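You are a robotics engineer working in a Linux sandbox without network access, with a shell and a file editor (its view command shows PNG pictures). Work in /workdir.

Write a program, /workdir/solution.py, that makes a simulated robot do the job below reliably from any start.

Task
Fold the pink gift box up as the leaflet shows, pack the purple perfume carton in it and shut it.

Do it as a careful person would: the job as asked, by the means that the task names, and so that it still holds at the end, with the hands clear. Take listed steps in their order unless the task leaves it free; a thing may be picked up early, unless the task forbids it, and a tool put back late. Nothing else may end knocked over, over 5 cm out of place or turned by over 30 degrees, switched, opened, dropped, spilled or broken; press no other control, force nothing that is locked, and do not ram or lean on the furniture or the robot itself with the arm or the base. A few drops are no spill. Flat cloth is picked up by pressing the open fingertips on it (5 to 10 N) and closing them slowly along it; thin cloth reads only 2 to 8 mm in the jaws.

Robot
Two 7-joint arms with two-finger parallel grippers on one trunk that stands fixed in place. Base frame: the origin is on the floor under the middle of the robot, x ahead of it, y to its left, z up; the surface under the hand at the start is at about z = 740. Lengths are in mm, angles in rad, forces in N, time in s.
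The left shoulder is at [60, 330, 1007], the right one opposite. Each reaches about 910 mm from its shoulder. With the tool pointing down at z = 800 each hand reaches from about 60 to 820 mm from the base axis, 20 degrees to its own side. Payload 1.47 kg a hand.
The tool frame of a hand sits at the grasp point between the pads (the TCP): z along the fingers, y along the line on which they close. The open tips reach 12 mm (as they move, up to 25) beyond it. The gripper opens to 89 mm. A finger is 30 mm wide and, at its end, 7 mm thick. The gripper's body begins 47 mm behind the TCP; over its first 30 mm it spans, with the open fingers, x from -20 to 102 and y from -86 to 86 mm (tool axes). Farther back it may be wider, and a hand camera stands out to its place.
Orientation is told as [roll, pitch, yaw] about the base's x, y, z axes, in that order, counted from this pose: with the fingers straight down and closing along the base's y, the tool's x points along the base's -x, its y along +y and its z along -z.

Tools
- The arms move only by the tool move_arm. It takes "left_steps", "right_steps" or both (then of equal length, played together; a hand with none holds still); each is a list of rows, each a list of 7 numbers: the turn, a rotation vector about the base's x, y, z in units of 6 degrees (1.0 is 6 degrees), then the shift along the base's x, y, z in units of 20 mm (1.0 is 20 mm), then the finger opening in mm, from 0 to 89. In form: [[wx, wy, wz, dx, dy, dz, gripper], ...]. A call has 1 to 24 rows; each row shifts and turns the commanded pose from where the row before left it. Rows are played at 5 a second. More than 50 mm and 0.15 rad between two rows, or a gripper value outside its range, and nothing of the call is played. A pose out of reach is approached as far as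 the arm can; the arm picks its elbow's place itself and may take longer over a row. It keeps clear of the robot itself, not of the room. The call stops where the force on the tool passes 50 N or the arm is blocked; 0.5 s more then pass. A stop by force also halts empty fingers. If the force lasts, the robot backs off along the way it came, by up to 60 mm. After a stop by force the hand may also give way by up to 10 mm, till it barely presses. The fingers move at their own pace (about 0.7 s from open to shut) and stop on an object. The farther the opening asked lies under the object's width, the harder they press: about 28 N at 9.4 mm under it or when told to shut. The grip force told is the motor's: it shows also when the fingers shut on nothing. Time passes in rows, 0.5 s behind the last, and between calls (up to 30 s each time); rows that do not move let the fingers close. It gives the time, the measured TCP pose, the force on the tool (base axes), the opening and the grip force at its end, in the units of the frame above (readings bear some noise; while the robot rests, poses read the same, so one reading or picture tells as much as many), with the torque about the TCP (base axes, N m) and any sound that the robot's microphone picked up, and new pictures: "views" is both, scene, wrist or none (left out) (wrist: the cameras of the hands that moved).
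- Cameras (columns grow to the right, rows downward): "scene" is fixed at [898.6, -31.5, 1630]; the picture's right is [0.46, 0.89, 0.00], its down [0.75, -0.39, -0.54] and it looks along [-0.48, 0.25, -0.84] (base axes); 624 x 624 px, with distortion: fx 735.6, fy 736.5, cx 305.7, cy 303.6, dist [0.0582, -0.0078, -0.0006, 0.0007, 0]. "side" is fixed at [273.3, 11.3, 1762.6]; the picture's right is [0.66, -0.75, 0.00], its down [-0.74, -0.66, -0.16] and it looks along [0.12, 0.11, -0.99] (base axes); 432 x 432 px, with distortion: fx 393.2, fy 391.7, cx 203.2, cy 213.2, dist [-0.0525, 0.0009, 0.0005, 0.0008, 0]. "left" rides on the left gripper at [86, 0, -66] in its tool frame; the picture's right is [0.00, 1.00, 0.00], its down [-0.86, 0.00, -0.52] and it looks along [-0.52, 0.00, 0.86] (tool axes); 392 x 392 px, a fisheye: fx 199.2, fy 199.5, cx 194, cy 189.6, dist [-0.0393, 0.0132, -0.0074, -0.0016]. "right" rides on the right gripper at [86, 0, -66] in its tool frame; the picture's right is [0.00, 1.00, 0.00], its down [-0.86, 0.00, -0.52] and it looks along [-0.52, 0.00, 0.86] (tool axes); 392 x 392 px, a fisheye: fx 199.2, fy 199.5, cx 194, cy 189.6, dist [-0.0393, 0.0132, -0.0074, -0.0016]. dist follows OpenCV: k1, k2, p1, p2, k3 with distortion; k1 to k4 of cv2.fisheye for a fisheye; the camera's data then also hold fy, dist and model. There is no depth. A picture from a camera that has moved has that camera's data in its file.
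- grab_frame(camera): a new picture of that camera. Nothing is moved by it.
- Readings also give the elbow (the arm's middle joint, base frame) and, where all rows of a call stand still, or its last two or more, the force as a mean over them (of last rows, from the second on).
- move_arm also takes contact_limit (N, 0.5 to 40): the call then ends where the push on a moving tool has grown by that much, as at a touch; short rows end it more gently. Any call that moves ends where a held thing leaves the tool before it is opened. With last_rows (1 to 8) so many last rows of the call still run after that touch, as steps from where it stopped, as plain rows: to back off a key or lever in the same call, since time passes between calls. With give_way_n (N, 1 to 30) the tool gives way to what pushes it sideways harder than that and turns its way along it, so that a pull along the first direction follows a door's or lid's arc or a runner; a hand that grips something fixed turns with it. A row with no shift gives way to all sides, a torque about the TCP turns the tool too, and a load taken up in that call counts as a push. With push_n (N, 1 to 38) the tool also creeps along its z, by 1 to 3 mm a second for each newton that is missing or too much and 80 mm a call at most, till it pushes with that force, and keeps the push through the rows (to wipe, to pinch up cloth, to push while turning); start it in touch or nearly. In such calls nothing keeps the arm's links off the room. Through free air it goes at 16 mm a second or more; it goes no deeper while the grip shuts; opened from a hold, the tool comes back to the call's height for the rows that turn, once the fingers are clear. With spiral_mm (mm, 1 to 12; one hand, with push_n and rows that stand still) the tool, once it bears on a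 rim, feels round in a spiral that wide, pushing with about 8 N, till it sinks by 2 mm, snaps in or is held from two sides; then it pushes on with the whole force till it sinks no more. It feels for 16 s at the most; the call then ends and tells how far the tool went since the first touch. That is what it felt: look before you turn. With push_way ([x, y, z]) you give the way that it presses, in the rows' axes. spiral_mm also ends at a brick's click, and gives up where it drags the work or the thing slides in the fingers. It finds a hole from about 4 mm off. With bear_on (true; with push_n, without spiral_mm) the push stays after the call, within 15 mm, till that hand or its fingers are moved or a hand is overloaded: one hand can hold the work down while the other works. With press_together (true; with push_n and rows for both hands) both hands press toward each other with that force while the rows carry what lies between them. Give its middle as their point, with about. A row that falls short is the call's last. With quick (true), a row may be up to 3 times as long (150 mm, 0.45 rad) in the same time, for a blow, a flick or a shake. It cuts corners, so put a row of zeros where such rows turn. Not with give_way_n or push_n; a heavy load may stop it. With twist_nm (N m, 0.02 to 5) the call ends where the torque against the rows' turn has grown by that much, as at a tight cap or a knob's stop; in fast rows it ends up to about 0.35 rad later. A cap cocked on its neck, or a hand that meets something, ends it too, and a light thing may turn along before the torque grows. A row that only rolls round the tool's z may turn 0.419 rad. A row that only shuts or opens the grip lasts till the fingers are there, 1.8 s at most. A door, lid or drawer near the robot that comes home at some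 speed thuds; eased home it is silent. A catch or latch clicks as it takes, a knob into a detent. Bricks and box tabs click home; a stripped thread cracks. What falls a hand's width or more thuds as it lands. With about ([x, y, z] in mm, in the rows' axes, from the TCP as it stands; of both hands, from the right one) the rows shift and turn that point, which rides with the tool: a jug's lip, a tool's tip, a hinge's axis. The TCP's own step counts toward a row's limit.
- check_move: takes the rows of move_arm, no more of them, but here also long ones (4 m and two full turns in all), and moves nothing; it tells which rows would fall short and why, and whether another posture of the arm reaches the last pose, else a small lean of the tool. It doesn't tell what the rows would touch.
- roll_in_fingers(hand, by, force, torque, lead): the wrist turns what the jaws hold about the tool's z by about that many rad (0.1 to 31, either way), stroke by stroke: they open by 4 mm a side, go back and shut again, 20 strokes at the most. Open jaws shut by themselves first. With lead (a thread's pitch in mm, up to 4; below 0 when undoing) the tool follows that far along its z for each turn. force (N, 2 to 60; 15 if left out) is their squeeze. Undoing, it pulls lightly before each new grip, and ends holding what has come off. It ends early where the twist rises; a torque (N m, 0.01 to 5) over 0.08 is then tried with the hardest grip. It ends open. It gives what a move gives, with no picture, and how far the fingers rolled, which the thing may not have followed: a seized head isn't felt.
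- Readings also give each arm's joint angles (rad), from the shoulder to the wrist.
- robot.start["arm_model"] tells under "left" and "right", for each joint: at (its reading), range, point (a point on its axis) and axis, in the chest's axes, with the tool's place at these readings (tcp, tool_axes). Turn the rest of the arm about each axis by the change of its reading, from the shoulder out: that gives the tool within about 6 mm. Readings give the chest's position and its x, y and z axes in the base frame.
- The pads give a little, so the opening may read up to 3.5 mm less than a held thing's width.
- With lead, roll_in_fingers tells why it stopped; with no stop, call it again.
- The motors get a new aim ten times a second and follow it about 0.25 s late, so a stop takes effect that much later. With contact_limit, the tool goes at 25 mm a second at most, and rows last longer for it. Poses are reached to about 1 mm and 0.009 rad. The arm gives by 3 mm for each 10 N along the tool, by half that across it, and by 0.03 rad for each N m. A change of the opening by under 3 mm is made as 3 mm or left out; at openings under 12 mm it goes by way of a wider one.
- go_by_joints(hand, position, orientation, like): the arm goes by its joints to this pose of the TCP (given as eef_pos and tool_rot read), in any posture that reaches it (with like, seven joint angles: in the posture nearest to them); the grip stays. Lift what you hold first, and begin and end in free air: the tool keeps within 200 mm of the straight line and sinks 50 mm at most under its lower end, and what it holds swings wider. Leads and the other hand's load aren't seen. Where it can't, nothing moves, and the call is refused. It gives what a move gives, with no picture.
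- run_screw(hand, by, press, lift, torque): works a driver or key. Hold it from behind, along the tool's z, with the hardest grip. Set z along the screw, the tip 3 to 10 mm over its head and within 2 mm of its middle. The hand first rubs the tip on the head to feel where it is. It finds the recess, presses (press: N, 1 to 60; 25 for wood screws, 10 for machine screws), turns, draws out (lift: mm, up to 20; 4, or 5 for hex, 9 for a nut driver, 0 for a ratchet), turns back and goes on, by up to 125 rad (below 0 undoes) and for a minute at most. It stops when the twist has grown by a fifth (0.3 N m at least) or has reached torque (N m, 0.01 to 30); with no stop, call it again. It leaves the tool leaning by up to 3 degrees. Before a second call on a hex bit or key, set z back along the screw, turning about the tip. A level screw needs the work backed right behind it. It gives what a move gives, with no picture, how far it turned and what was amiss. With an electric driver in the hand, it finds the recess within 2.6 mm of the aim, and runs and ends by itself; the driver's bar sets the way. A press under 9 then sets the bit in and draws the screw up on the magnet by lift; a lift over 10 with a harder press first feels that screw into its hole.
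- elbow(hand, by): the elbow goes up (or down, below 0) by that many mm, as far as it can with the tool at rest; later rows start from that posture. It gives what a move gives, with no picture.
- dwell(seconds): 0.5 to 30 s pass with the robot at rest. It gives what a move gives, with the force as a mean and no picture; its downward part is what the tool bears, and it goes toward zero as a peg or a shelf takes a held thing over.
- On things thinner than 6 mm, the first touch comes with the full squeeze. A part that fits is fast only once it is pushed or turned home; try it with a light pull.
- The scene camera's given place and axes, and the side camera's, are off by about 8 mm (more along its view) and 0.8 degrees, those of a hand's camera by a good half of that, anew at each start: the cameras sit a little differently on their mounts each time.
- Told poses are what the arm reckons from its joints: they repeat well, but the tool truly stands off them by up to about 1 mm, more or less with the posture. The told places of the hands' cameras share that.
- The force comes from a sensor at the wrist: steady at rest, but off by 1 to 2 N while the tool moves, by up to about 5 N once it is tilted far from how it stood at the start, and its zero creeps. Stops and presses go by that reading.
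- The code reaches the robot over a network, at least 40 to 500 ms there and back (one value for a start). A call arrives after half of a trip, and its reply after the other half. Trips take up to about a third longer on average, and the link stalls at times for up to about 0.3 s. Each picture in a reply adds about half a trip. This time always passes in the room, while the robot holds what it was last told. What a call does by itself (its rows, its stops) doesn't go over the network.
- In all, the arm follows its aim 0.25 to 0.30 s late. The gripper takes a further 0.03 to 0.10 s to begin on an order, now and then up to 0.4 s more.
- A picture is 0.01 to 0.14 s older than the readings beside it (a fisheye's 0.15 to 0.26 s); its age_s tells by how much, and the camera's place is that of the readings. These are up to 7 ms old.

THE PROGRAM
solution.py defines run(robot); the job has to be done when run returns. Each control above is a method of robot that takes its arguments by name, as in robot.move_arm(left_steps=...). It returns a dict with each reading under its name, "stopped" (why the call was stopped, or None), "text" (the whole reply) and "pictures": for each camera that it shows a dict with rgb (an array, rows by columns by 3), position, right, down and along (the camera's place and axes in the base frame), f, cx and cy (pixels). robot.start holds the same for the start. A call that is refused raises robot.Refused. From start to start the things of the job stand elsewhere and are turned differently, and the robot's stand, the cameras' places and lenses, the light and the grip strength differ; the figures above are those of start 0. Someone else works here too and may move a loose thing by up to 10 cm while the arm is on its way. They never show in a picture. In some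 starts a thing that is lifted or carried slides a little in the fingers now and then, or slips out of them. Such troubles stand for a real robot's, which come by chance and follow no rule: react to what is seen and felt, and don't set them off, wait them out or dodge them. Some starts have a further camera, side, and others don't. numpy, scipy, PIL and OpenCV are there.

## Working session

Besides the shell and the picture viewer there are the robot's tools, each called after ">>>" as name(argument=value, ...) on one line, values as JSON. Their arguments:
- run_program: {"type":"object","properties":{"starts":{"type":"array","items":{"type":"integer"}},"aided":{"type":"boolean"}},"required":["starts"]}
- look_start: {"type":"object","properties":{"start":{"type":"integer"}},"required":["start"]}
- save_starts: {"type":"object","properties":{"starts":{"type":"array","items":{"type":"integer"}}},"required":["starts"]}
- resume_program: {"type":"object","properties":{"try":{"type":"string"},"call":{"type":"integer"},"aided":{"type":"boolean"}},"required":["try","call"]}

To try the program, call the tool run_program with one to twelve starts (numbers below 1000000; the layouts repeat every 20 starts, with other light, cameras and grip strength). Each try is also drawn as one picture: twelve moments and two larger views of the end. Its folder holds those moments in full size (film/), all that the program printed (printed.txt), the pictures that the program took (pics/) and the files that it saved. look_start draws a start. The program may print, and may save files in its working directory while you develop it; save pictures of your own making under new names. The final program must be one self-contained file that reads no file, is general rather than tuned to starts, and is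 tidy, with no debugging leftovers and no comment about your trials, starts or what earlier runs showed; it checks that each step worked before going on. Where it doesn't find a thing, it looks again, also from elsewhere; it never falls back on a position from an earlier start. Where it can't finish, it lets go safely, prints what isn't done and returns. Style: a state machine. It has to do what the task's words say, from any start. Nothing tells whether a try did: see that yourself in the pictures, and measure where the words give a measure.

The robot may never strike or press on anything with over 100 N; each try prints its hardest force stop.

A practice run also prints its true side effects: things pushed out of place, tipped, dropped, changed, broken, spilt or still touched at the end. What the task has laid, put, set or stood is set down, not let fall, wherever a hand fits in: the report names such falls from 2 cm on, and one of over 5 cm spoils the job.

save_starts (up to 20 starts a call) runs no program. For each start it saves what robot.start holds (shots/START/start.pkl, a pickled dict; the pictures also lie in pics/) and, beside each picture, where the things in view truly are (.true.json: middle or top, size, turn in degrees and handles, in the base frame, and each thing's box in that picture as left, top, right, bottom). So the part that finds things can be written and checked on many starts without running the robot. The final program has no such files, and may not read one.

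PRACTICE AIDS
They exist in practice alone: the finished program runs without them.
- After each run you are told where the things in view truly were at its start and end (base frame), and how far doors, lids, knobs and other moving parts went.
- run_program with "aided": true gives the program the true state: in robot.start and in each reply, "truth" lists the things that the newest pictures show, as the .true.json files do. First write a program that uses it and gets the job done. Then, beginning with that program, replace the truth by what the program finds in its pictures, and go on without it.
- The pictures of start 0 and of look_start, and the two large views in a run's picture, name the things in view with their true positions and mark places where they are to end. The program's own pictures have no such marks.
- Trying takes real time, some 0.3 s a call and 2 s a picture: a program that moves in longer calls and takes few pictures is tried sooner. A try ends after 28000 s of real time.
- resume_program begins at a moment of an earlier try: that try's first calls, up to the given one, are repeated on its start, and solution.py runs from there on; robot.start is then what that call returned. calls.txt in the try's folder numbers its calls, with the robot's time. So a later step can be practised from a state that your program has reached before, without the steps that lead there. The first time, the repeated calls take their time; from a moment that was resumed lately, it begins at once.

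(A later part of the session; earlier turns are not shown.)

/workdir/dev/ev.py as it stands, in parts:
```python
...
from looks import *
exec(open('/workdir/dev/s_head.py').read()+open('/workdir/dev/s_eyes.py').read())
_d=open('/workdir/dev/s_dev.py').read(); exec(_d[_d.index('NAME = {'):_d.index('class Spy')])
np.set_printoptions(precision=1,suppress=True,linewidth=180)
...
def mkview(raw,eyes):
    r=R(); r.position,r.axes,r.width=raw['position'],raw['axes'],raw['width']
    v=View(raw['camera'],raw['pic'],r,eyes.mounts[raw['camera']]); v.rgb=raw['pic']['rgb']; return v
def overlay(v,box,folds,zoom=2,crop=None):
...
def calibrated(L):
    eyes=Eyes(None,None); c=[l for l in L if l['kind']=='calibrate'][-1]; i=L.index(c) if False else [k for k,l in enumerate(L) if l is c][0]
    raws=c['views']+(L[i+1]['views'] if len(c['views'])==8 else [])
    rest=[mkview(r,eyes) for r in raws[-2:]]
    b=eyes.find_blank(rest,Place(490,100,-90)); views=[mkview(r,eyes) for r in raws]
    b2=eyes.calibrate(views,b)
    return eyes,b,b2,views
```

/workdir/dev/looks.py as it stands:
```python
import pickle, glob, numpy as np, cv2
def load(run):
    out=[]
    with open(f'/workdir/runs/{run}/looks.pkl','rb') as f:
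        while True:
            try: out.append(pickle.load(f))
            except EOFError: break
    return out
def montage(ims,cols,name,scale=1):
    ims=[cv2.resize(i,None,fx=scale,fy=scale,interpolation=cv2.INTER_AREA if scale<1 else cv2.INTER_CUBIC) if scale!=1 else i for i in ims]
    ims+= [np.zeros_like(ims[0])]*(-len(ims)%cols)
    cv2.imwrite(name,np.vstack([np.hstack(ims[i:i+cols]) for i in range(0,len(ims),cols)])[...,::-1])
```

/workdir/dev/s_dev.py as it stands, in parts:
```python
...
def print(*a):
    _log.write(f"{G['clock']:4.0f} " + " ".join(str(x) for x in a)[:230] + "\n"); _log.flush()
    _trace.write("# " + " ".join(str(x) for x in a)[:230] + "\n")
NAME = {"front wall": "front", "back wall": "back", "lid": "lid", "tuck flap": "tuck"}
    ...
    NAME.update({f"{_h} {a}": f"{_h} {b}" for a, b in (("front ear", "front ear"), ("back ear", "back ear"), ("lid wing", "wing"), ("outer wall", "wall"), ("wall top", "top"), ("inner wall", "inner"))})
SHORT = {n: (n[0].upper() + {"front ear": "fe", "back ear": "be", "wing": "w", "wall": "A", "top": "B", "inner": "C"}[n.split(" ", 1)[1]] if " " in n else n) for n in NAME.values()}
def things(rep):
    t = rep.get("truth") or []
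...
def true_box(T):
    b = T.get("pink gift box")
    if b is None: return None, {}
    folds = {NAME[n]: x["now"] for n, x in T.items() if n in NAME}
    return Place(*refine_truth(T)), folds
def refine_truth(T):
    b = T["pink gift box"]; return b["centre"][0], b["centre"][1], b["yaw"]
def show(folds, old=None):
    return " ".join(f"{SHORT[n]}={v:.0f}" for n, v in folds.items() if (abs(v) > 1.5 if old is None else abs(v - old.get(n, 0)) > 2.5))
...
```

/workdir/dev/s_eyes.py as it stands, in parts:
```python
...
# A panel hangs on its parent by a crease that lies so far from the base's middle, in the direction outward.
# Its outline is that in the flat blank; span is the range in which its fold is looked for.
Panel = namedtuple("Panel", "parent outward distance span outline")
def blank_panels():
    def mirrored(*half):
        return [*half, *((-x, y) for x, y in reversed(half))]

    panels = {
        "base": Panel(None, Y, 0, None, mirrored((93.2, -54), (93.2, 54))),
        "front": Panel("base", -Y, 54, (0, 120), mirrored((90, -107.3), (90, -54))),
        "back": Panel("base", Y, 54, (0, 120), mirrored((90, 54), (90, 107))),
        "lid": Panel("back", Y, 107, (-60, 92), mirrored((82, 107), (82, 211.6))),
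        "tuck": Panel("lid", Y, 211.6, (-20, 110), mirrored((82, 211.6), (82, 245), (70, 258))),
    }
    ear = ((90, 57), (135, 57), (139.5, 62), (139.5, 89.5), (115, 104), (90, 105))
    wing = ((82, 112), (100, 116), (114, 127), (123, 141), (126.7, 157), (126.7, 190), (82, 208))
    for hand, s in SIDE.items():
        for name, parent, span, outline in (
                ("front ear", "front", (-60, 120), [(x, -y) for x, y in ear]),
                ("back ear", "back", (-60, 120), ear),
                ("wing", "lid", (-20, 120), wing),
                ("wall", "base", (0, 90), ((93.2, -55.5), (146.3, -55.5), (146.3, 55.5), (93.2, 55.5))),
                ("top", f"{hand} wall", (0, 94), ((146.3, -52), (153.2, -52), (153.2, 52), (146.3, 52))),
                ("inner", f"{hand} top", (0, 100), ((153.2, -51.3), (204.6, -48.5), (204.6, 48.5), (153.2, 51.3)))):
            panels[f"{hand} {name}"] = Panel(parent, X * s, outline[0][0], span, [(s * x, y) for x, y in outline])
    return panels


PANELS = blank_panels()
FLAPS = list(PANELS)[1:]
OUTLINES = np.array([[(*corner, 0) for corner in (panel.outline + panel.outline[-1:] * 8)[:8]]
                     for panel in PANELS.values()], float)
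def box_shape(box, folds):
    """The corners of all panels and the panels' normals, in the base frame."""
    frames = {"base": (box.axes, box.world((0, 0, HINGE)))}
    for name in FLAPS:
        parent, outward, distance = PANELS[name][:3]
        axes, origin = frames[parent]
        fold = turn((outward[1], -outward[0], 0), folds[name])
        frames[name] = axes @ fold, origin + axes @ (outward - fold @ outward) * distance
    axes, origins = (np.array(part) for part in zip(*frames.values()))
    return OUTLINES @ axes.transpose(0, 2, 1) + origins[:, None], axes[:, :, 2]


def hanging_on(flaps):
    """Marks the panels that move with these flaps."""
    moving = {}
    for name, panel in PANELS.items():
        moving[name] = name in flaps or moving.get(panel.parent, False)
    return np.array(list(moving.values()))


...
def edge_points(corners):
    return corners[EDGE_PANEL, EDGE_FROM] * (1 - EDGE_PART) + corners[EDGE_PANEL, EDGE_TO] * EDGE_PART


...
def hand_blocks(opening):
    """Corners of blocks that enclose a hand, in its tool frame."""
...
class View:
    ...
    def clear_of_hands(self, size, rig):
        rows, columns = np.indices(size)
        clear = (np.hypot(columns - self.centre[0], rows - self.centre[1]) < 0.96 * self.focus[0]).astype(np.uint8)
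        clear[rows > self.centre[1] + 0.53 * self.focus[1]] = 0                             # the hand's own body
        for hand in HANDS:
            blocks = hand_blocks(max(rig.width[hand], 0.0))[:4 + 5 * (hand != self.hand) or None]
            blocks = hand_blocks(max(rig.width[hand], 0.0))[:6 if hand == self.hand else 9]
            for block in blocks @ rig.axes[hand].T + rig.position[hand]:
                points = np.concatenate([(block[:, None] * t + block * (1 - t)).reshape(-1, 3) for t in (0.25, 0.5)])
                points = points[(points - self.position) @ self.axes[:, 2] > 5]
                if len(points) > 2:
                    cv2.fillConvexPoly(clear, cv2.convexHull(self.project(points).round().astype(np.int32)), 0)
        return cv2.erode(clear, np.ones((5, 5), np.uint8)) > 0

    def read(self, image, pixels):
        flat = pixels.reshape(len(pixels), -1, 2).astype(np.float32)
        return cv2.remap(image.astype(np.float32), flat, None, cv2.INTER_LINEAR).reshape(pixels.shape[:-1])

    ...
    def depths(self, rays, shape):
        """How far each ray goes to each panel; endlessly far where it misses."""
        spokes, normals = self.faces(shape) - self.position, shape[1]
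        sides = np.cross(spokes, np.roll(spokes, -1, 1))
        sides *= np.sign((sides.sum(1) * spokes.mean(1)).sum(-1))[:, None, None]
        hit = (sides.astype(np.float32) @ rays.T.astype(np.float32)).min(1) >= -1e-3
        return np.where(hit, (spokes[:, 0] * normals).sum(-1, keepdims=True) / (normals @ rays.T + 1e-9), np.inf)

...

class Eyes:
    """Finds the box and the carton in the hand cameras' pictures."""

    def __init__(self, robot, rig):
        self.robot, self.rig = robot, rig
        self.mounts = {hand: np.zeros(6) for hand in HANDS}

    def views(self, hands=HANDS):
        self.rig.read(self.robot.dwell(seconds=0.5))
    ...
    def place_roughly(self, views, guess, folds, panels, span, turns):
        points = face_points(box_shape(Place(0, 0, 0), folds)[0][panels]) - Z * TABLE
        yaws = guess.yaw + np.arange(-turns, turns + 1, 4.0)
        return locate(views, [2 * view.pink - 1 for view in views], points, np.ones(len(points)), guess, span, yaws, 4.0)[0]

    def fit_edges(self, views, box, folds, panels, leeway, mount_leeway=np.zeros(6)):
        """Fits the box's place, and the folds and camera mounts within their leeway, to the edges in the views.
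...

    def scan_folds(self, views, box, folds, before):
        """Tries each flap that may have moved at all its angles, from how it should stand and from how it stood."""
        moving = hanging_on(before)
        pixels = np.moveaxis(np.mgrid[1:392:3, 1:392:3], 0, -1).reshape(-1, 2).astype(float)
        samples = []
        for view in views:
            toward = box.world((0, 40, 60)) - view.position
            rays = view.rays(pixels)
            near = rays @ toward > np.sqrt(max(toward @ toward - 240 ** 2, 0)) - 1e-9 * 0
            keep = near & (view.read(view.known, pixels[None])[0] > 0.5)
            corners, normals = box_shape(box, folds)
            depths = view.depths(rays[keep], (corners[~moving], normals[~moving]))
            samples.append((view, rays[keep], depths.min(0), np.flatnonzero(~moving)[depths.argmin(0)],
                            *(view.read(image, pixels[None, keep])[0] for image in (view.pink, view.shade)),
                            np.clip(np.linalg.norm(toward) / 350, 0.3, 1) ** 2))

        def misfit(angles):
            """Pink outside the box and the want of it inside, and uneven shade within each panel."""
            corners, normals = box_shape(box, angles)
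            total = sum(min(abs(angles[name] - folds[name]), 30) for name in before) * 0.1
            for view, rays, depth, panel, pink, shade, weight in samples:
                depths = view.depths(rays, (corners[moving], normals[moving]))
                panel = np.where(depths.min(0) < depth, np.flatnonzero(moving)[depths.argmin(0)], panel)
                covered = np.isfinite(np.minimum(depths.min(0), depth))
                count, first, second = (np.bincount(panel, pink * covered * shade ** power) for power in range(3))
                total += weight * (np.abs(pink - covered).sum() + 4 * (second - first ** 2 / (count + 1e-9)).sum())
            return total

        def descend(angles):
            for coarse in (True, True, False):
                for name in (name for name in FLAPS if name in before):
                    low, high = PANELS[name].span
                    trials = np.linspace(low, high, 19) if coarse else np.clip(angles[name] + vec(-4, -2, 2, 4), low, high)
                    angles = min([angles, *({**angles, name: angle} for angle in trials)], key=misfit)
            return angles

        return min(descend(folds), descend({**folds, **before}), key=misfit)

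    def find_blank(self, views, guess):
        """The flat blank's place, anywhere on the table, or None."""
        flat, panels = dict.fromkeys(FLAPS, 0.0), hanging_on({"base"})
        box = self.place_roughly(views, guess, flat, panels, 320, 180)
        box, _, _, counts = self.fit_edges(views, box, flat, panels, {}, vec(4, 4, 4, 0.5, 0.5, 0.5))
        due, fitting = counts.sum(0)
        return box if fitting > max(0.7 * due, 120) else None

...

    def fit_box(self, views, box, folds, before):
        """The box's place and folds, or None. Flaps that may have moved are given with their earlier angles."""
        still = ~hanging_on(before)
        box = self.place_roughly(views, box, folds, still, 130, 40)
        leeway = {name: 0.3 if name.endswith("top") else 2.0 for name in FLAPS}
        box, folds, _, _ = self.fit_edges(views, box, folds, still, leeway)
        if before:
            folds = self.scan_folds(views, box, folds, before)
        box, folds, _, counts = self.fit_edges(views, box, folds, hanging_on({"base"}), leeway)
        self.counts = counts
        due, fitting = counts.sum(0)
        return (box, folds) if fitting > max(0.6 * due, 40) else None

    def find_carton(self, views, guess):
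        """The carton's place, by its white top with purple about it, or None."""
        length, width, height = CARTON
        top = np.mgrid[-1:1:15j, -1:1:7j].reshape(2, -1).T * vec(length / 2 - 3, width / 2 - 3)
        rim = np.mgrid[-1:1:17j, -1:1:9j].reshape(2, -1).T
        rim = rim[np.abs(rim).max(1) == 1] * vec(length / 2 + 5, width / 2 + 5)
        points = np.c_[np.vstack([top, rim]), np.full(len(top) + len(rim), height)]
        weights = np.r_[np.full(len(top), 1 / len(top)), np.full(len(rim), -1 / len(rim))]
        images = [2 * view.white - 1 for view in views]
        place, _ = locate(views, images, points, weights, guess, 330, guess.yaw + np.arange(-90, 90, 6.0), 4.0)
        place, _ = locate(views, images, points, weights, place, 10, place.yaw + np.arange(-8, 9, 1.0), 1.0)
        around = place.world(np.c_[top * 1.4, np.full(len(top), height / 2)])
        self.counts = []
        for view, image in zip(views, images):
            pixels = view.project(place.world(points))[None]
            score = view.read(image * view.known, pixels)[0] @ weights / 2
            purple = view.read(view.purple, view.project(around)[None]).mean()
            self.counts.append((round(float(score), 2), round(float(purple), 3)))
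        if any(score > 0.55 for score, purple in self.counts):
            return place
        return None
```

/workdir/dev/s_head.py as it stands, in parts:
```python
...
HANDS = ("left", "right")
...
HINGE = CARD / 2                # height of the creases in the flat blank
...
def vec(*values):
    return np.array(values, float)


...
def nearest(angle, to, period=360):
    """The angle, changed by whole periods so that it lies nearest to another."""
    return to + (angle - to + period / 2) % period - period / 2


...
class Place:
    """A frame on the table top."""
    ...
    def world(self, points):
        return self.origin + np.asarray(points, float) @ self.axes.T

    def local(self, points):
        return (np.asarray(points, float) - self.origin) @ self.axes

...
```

```bash
cd /workdir; cat > dev/t_fit.py <<'EOF'
exec(open('/workdir/dev/ev.py').read())
def prior_states(L):
    """yield (record, before) ; before = last true angle of the unsure flaps"""
    last=dict.fromkeys(FLAPS,0.0); before={}
    for k,l in enumerate(L):
        if l['kind']!='box': continue
        tb,tf=true_box(l['truth'])
        before={n:before.get(n,last[n]) for n in l['unsure']}
        yield k,l,dict(before),tb,{**l['folds'],**tf}
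        last={**l['folds'],**tf}
        nxt=[m for m in L[k+1:] if m['kind']=='box']
        if nxt and not set(l['unsure'])<=set(nxt[0]['unsure']): before={}
if __name__=='__main__':
  for run in sys.argv[1:]:
    L=load(run); eyes,b,b2,views=calibrated(L); print(run,[eyes.mounts[h] for h in HANDS])
    for k,l,before,tb,tf in prior_states(L):
        views=[mkview(r,eyes) for r in l['views']]
        t=time.time(); r=eyes.fit_box(views,Place(*l['box']),dict(l['folds']),before); t=time.time()-t
        if r is None: print(k,l['state'][:16],'NONE',eyes.counts.tolist()); continue
        bb,f=r
        print(k,l['state'][-16:],tb.local(bb.origin)[:2],'%.1f'%nearest(bb.yaw-tb.yaw,0),eyes.counts.tolist(),'%.1fs'%t,' '.join(f"{SHORT[n]}{'*' if n in before else ''}={f[n]:.0f}/{tf[n]:.0f}" for n in FLAPS if abs(f[n]-tf[n])>2.5))
EOF
python3 dev/t_fit.py 064_start15
```

```text
064_start15 [array([ 1. , -0.8,  1.2,  0.3,  0.2, -0.2]), array([ 0.8,  0.1,  4.1,  0.4, -0. , -0.2])]
2 find the things [-0.3  0.1] -0.1 [[236, 219], [266, 228]] 0.3s 
5 turn the blank [0.5 0. ] -0.1 [[231, 210], [255, 221]] 0.2s 
6 se the back wall [ 0.7 -0.1] 0.0 [[116, 96], [210, 187]] 0.2s 
7 crease the back  NONE [[233, 127], [253, 127]]
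8 raise the lid [-2.3  0.7] 0.2 [[198, 171], [83, 49]] 0.2s 
9 raise the lid [0.6 0.3] 0.1 [[197, 179], [235, 207]] 0.3s Lbe=-3/0
10 move to the work NONE [[223, 73], [198, 174]]
11 o the work place [0.2 0.3] 0.7 [[234, 191], [238, 191]] 0.3s back*=57/66
12 ld the back wall [1.8 0.5] 0.1 [[146, 95], [194, 159]] 0.3s front=3/1 back=64/61 lid=1/4 RA=4/0 RC=-3/-0
13 ld the back wall [-0.1 -0.2] -0.0 [[195, 169], [184, 157]] 0.5s Lbe*=-33/-30
14 d the front wall [1.4 0.6] 0.0 [[161, 136], [190, 162]] 0.3s 
15 fold the front w NONE [[133, 22], [158, 21]]
16 d the front wall [-0.7  0.1] -0.1 [[278, 215], [267, 181]] 0.5s front*=118/92 back=76/79 Lfe*=-4/-40 Rfe*=-16/-40
17 d the right ears [0.7 1.2] -0.4 [[103, 99], [219, 168]] 0.3s 
18 d the right ears [ 0.6 -0.5] -0.2 [[219, 186], [200, 171]] 0.4s front=82/90 back=80/76 Rfe*=78/86
19 ld the left ears [-0.5  0.6] 0.2 [[183, 158], [107, 104]] 0.3s 
20 ld the left ears [0.3 0.3] -0.1 [[198, 174], [196, 169]] 0.4s Lfe*=80/86 Lbe*=84/87
21 ld the left side [-0.8  0.3] -0.1 [[166, 146], [43, 37]] 0.3s 
22 ld the left side [-1.  -0.4] 0.0 [[171, 152], [42, 36]] 0.3s 
23 ld the left side [-0.8 -0.2] 0.1 [[147, 125], [42, 37]] 0.4s LA*=81/39
24 ld the left side [0.5 0.3] 0.4 [[152, 145], [221, 151]] 0.5s back=87/82 Lfe=86/89 LA*=86/90
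25 d the right side [1.  0.5] 0.3 [[48, 40], [186, 122]] 0.3s 
26 d the right side [ 0.7 -0.3] 0.1 [[47, 42], [190, 133]] 0.3s RC*=21/25
27 fold the right s NONE [[79, 13], [303, 20]]
28 d the right side [-0.3  0.4] -0.4 [[138, 127], [188, 141]] 0.5s Rfe=85/90 Rbe=82/90 RB*=55/93 RC*=1/87
29 d the right wing [ 0.2 -0.6] 0.2 [[41, 40], [167, 121]] 0.2s 
30 d the right wing [-0.3  0.3] 0.2 [[122, 109], [175, 119]] 0.4s lid*=2/-1
31 ld the left wing [-0.5  0.4] 0.3 [[110, 98], [42, 36]] 0.3s 
32 ld the left wing [-0.5 -0. ] -0.1 [[118, 113], [154, 104]] 0.4s back=87/89 lid*=3/-1 Lw*=99/91
33 ld the tuck flap [-0.4  0.1] -0.2 [[111, 101], [41, 33]] 0.2s 
34 ld the tuck flap [-0.1 -1.4] -0.7 [[161, 143], [204, 150]] 0.4s lid*=-24/-29
37 pack the carton [-0. -0.] -0.1 [[163, 139], [24, 24]] 0.2s RA=87/90
38 pack the carton [-0.8 -0.1] -0.4 [[164, 141], [190, 135]] 0.2s 
40 shut the lid [0.4 0.1] -0.0 [[147, 120], [165, 157]] 0.4s 
```

```bash
cd /workdir; cat > dev/t_ov.py <<'EOF'
exec(open('/workdir/dev/t_fit.py').read().split("if __name__")[0])
run=sys.argv[1]; L=load(run); eyes,b,b2,views=calibrated(L); ks=[int(a) for a in sys.argv[3:]]; ims=[]
for k,l,before,tb,tf in prior_states(L):
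    if k not in ks: continue
    views=[mkview(r,eyes) for r in l['views']]
    print(k,l['state'],show(tf),{SHORT[n]:(round(before[n]),l['folds'][n]) for n in before}, 'tilt',l['truth']['pink gift box']['tilt'])
    bb,f=tb,tf
    if sys.argv[2]=='fit':
        r=eyes.fit_box(views,Place(*l['box']),dict(l['folds']),before); bb,f=r or eyes.last
    ims+=[overlay(v,bb,f,2,(36,0,320)) for v in views]
montage(ims,min(4,len(ims)) if len(ims)>4 else 2,'/tmp/m.png',0.75 if len(ims)>4 else 1)
EOF
python3 dev/t_ov.py 064_start15 truth 7 10 15 16
```

```text
7 crease the back wall back=11 {'back': (0, 11)} tilt 11
10 move to the work place back=51 {} tilt 0
15 fold the front wall front=26 back=79 Lbe=-23 Rbe=-24 {'front': (1, 25)} tilt 3
16 fold the front wall front=92 back=79 Lfe=-40 Lbe=-23 Rfe=-40 Rbe=-24 {'Lfe': (1, -40), 'Rfe': (0, -40), 'front': (1, 92)} tilt 0
```

View /tmp/m.png

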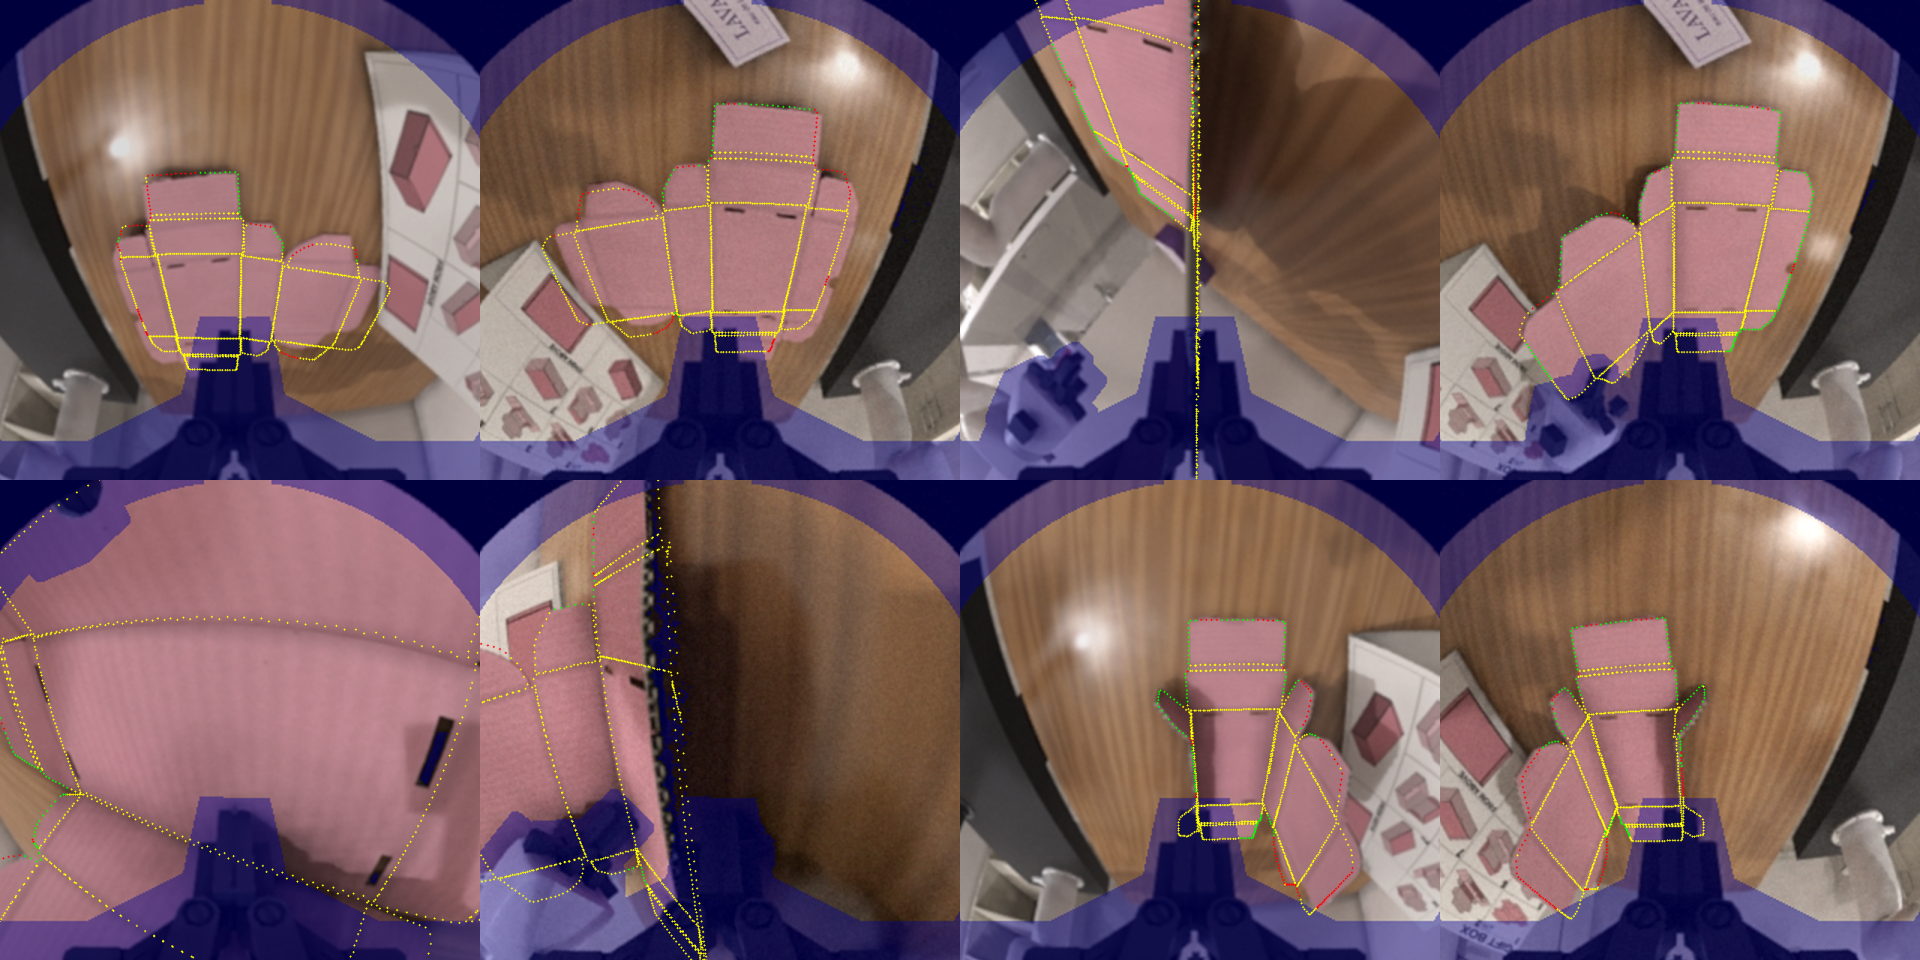

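```bash
cd /workdir; cat > dev/t_raw.py <<'EOF'
import sys; sys.path.insert(0,'/workdir/dev')
from looks import *
L=load(sys.argv[1]); x0,y0,w=[int(a) for a in sys.argv[2].split(',')]; ims=[]
for k in sys.argv[3:]:
    for r in L[int(k)]['views']:
        rgb=r['pic']['rgb']; im=np.clip(rgb*(190/np.percentile(rgb,90)),0,255).astype(np.uint8)
        ims.append(cv2.resize(im[y0:y0+w,x0:x0+w],(480,480),interpolation=cv2.INTER_CUBIC))
montage(ims,4,'/tmp/m.png')
EOF
python3 dev/t_raw.py 064_start15 76,40,240 22 23 27 28 34 40; python3 - <<'EOF'
import sys; sys.path.insert(0,'/workdir/dev')
from looks import *
for run in ['063_start0','063_start1','063_start3','063_start12','064_start7','064_start14','064_start15','064_start18']:
    L=load(run); print(run,[(k,l['state'][:12],l['truth']['pink gift box']['tilt']) for k,l in enumerate(L) if l['kind']=='box' and l['truth']['pink gift box']['tilt']])
EOF
```

```text
063_start0 []
063_start1 []
063_start3 [(48, 'shut the lid', 6)]
063_start12 []
064_start7 []
064_start14 []
064_start15 [(7, 'crease the b', 11), (12, 'fold the bac', 1), (15, 'fold the fro', 3)]
064_start18 []
```

View /tmp/m.png

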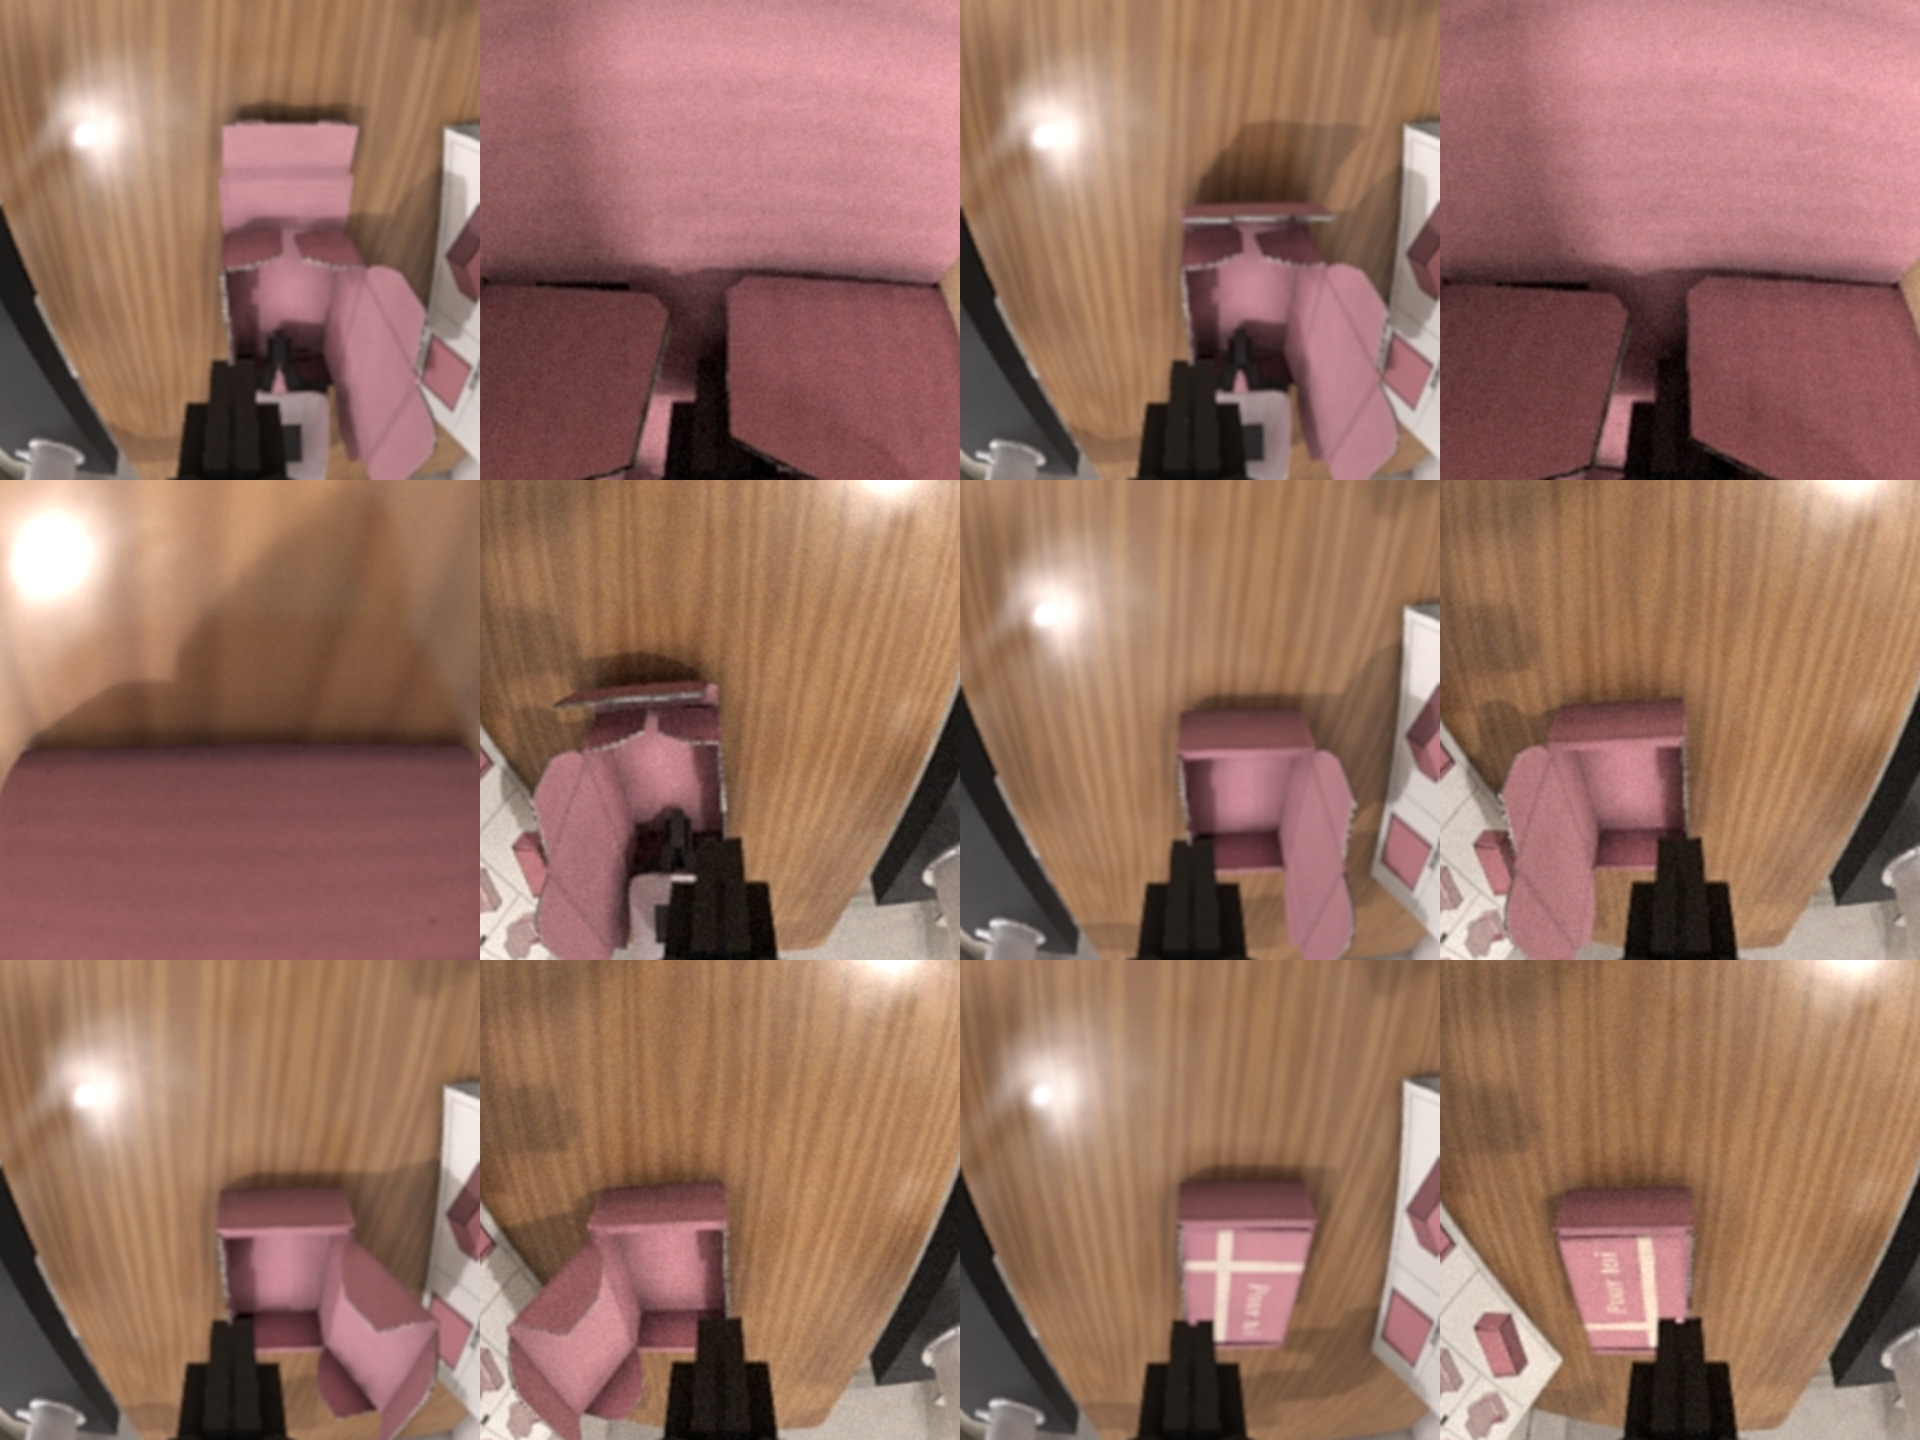

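```bash
cd /workdir; grep -h "look c" runs/06[34]_start*/log.txt | awk '{print}' | grep -oE "d\[[^]]*\]" | tr -d 'd[]' | awk '{d=sqrt($1*$1+$2*$2); if(d>12) print d}' | sort -n | tr '\n' ' '; echo; for r in runs/06[34]_start*; do echo $r $(grep -A3 "== fold the front wall" $r/log.txt | grep "look" | sed -n 2p | cut -c1-110); grep "carton (" $r/log.txt | cut -c1-70 | head -3; done; grep -n "fold_front_wall\|press_down\|swing_lid" runs/064_start15/trace.txt | awk -F: '$1>0' | sed -n '1,200p' | grep -B3 -A2 "fold_front_wall l" | cut -c1-200 | head -20
```

```text
12.0416 12.1655 12.8062 19.105 30 38.3275 188.247 
runs/063_start0
  52    carton (378.0, -50.0, 758.0) -135.0 0
  84    carton (378.0, -265.0, 758.0) -135.0 0
runs/063_start1
  43    carton (372.0, -173.0, 758.0) 172.0 0
  64    carton (372.0, -239.0, 758.0) 172.0 0
runs/063_start12 278 look c188 (509,141,-86) d[ 1. 12.] front=27 back=85 Lbe=-24 Rbe=-29
  32    carton (542.0, -98.0, 758.0) 39.0 0
  52    carton (508.0, -249.0, 758.0) 39.0 0
 830    carton (501.0, 144.0, 761.0) 96.0 0
runs/063_start3 263 look c172 (510,141,-87) d[ 0. 11.] front=28 back=85 Lbe=-24 Rbe=-26
  37    carton (557.0, -112.0, 758.0) 21.0 0
  59    carton (491.0, -250.0, 758.0) 21.0 0
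 800    carton (500.0, 140.0, 761.0) 97.0 0
runs/064_start14 276 look c177 (499,139,-86) d[ 2. -0.] front=32 back=77 Lbe=-23 Rbe=-24
  59    carton (460.0, -214.0, 758.0) 6.0 0
  86    carton (460.0, -237.0, 758.0) 6.0 0
 810    carton (486.0, 137.0, 761.0) 94.0 0
runs/064_start15 277 look c169 (496,139,-88) d[ 2. -4.] tilt 3 front=26 back=79 Lbe=-23 Rbe=-24
  52    carton (442.0, -322.0, 758.0) -57.0 0
 805    carton (485.0, 136.0, 761.0) -87.0 0
runs/064_start18 318 look c192 (509,143,-88) d[3. 4.] front=28 back=81 Lbe=-23 Rbe=-28
  58    carton (505.0, -245.0, 758.0) -57.0 0
  90    carton (490.0, -270.0, 758.0) -57.0 0
 852    carton (497.0, 143.0, 761.0) -88.0 0
runs/064_start7 380 look c193 (505,136,-88) d[3. 7.] front=27 back=84 Lbe=-24 Rbe=-28
  75    carton (602.0, -80.0, 758.0) -132.0 0
 113    carton (491.0, -268.0, 758.0) -132.0 0
1012    carton (494.0, 131.0, 761.0) -87.0 0
140:c158 260.7 fold_front_wall/swing_lid l [-62.2  83.3 144.2] F[0.6 0.2 8.1] w2.9 q[ -1  27  -8 102  53  80  64] | o [ 39.5 -83.5   7.2] F[ 0.5 -0.6  3.3]
141:c159 262.2 fold_front_wall/release_lid l [-63.   84.8 144. ] F[-0.4 -1.2  2.6] w50.5 q[  0  27  -8 102  52  80  64] | o [ 39.5 -83.5   7.2] F[ 0.6 -0.9  3.9]
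142:c160 263.3 fold_front_wall/release_lid l [-120.1   93.4  190.5] F[ 0.3 -1.5  2.4] w50.5 q[ -5  27 -10  94  49  90  66] | o [ 39.5 -83.5   7.2] F[ 1.  -0.9  4.4]
143:c161 265.1 <module>/fold_front_wall l [-148.1   -6.3  210.5] F[-0.4 -1.1  2.1] w0.0 q[ -7  10 -13 114  44  90  61] | o [ 39.5 -83.5   7.2] F[ 0.7 -0.8  3.9]
146:c164 270.8 <module>/fold_front_wall l [-26.   10.4  37.6] F[0.5 0.3 2.1] w0.0 q[  9  14   5 134  49  30 152] | o [ 39.5 -91.5   7.2] F[ 0.5 -0.2  4.2]
147:c165 273.5 <module>/fold_front_wall l [-25.3  25.   11.9] F[ 0.9 -2.1 10. ] w0.0 q[  8  20   5 131  51  28 149] | o [ 39.5 -91.5   7.2] F[ 0.5 -0.2  4. ]
148:c166 274.4 fold_front_wall/arrive l [-25.3  25.1  11.9] F[ 1.1 -2.1 10.1] w0.0 q[  8  20   5 131  51  28 149] | o [ 39.5 -91.5   7.2] F[ 0.5 -0.2  4.1]
149:c167 276.7 press_down/push l [-25.2  24.5   6.6] F[ 1.7 -2.6 23.3] w0.0 q[  8  20   6 131  53  27 147] | o [ 39.5 -91.5   7.2] F[0.  0.2 3.5]
```

```bash
cd /workdir; python3 - <<'EOF'
p='dev/s_eyes.py'; s=open(p).read()
s=s.replace('''"base": Panel(None, Y, 0, None, mirrored((93.2, -54), (93.2, 54))),''','''"base": Panel(None, -Y, -54, (0, 18), mirrored((93.2, -54), (93.2, 54))),''')
s=s.replace('''# Its outline is that in the flat blank; span is the range in which its fold is looked for.''','''# Its outline is that in the flat blank; span is the range in which its fold is looked for. The base's own
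# "fold" is how far the box tips over its back crease.''')
s=s.replace("FLAPS = list(PANELS)[1:]\n","FLAPS = list(PANELS)\n")
s=s.replace('''    frames = {"base": (box.axes, box.world((0, 0, HINGE)))}
''','''    frames = {None: (box.axes, box.world((0, 0, HINGE)))}
''')
s=s.replace('''zip(*frames.values()))
''','''zip(*(frames[name] for name in FLAPS)))
''')
s=s.replace('''            blocks = hand_blocks(max(rig.width[hand], 0.0))[:4 + 5 * (hand != self.hand) or None]
''','')
a=s.index("    def scan_folds("); b=s.index("    def find_blank(")
s=s[:a]+'''    def scan_folds(self, views, box, folds, before):
        """Tries each flap that may have moved at all its angles, from how it should stand and from how it stood."""
        moving = hanging_on(before)
        pixels = np.moveaxis(np.mgrid[1:392:2, 1:392:2], 0, -1).reshape(-1, 2).astype(float)
        corners, normals = box_shape(box, folds)
        samples = []
        for view in views:
            toward = box.world((0, 40, 60)) - view.position
            rays = view.rays(pixels)
            keep = rays @ toward > np.sqrt(max(toward @ toward - 240 ** 2, 0))
            keep &= view.read(view.known, pixels[None])[0] > 0.5
            if not moving.all():
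                keep[keep] = np.isinf(view.depths(rays[keep], (corners[~moving], normals[~moving])).min(0))
            samples.append((view, rays[keep], view.read(view.pink, pixels[None, keep])[0]))

        def misfit(angles):
            """Pink outside the box and the want of it inside; an angle that is not the expected one counts too."""
            corners, normals = box_shape(box, angles)
            total = sum(min(abs(angles[name] - folds[name]), 30) for name in before) * PRIOR
            for view, rays, pink in samples:
                total += np.abs(pink - np.isfinite(view.depths(rays, (corners[moving], normals[moving])).min(0))).sum()
            return total

        def descend(angles):
            for coarse in (True, True, False):
                for name in (name for name in FLAPS if name in before):
                    low, high = PANELS[name].span
                    trials = np.linspace(low, high, 19) if coarse else np.clip(angles[name] + vec(-4, -2, 2, 4), low, high)
                    angles = min([angles, *({**angles, name: angle} for angle in trials)], key=misfit)
            return angles

        self.misfit = misfit
        return min(descend(folds), descend({**folds, **before}), key=misfit)

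'''+s[b:]
a=s.index("    def fit_box("); b=s.index("    def find_carton(")
s=s[:a]+'''    def fit_box(self, views, box, folds, before):
        """The box's place and folds, or None. Flaps that may have moved are given with their earlier angles."""
        still = ~hanging_on(set(before) - {"base"})
        box = self.place_roughly(views, box, folds, still, 130, 40)
        leeway = {name: 0.3 if name.endswith("top") else 2.0 for name in FLAPS[1:]}
        leeway["base"] = 2.0 if "base" in before else 0.0
        box, folds, _, _ = self.fit_edges(views, box, folds, still, leeway)
        if before:
            folds = self.scan_folds(views, box, folds, before)
        box, folds, _, counts = self.fit_edges(views, box, folds, hanging_on({"base"}), leeway)
        self.counts, self.last = counts, (box, folds)
        due, fitting = counts.sum(0)
        return (box, folds) if fitting > max(0.6 * due, 40) else None

'''+s[b:]
s=s.replace("class Eyes:","PRIOR = 1.0\nclass Eyes:")
open(p,'w').write(s)
p='dev/s_dev.py'; s=open(p).read()
s=s.replace('''    return Place(*refine_truth(T)), folds''','''    return Place(*refine_truth(T)), {"base": float(b["tilt"]), **folds}''')
s=s.replace('''for n in NAME.values()}
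def things''','''for n in [*NAME.values(), "base"]}
def things''')
open(p,'w').write(s)
EOF
cat > dev/t_fit.py <<'EOF'
exec(open('/workdir/dev/ev.py').read())
RUNS=['063_start0','063_start1','063_start3','063_start12','064_start7','064_start14','064_start15','064_start18']
def usable(views,tb,tf):
    P=edge_points(box_shape(tb,tf)[0]); return [v for v in views if np.linalg.norm(P-v.position,axis=1).min()>130]
def prior_states(L):
    """yield k, record, newly expected flaps, unsure set, true box, true folds"""
    last=dict.fromkeys(FLAPS,0.0)
    for k,l in enumerate(L):
        if l['kind']!='box': continue
        tb,tf=true_box(l['truth']); tf={**l['folds'],**tf}
        new={n:l['folds'][n] for n in l['unsure'] if l['folds'][n]!=last[n]}
        yield k,l,new,set(l['unsure']),tb,tf
        last=tf
def chain(run,ks=None,quiet=False):
    L=load(run); eyes,b,b2,views=calibrated(L); est=dict.fromkeys(FLAPS,0.0); before={}; out=[]
    for k,l,new,unsure,tb,tf in prior_states(L):
        before={n:before.get(n,est[n]) for n in unsure}; est.update(new)
        if 0<est['back']<25 and 'back' in before: before['base']=0
        else: est['base']=0
        views=usable([mkview(r,eyes) for r in l['views']],tb,tf)
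        if not views or (l['state']=='fold the front wall' and 5<tf['front']<60): est=dict(tf); continue
        t=time.time(); r=eyes.fit_box(views,Place(*l['box']),dict(est),before); t=time.time()-t
        bb,f=r or eyes.last; d=tb.local(bb.origin)[:2]; dy=nearest(bb.yaw-tb.yaw,0)
        bad=[n for n in FLAPS if abs(f[n]-tf[n])>(4.5 if n in('back','lid','base') else 8)]
        if ks is None and (r is None or bad or np.abs(d).max()>2 or abs(dy)>1 or not quiet) or ks and k in ks:
            print(run[4:],k,l['state'][-14:],'NONE' if r is None else '',d,'%.1f'%dy,eyes.counts.tolist(),'%.1fs'%t,' '.join(f"{SHORT[n]}{'*' if n in before else ''}={f[n]:.0f}/{tf[n]:.0f}" for n in bad),flush=True)
        if ks and k in ks: out.append((views,bb,f,tb,tf,dict(est),dict(before),eyes))
        est=dict(f) if r else dict(tf)
        if ks and k>=max(ks): break
    return out
if __name__=='__main__':
    for run in sys.argv[1:] or RUNS: chain(run,quiet=True)
EOF
(python3 dev/t_fit.py 064_start7 064_start14 > /tmp/a.txt & python3 dev/t_fit.py 064_start15 064_start18 > /tmp/b.txt; wait; cat /tmp/a.txt /tmp/b.txt)
```

```text
Traceback (most recent call last):
  File "/workdir/dev/t_fit.py", line 32, in <module>
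    for run in sys.argv[1:] or RUNS: chain(run,quiet=True)
                                     ~~~~~^^^^^^^^^^^^^^^^
  File "/workdir/dev/t_fit.py", line 22, in chain
    t=time.time(); r=eyes.fit_box(views,Place(*l['box']),dict(est),before); t=time.time()-t
                     ~~~~~~~~~~~~^^^^^^^^^^^^^^^^^^^^^^^^^^^^^^^^^^^^^^^^^
  File "<string>", line 697, in fit_box
  File "<string>", line 647, in scan_folds
  File "<string>", line 505, in read
cv2.error: OpenCV(4.12.0) /io/opencv/modules/imgproc/src/imgwarp.cpp:1713: error: (-215:Assertion failed) dst.cols < SHRT_MAX && dst.rows < SHRT_MAX && src.cols < SHRT_MAX && src.rows < SHRT_MAX in function 'remap'

Traceback (most recent call last):
  File "/workdir/dev/t_fit.py", line 32, in <module>
    for run in sys.argv[1:] or RUNS: chain(run,quiet=True)
                                     ~~~~~^^^^^^^^^^^^^^^^
  File "/workdir/dev/t_fit.py", line 22, in chain
    t=time.time(); r=eyes.fit_box(views,Place(*l['box']),dict(est),before); t=time.time()-t
                     ~~~~~~~~~~~~^^^^^^^^^^^^^^^^^^^^^^^^^^^^^^^^^^^^^^^^^
  File "<string>", line 697, in fit_box
  File "<string>", line 647, in scan_folds
  File "<string>", line 505, in read
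cv2.error: OpenCV(4.12.0) /io/opencv/modules/imgproc/src/imgwarp.cpp:1713: error: (-215:Assertion failed) dst.cols < SHRT_MAX && dst.rows < SHRT_MAX && src.cols < SHRT_MAX && src.rows < SHRT_MAX in function 'remap'
```

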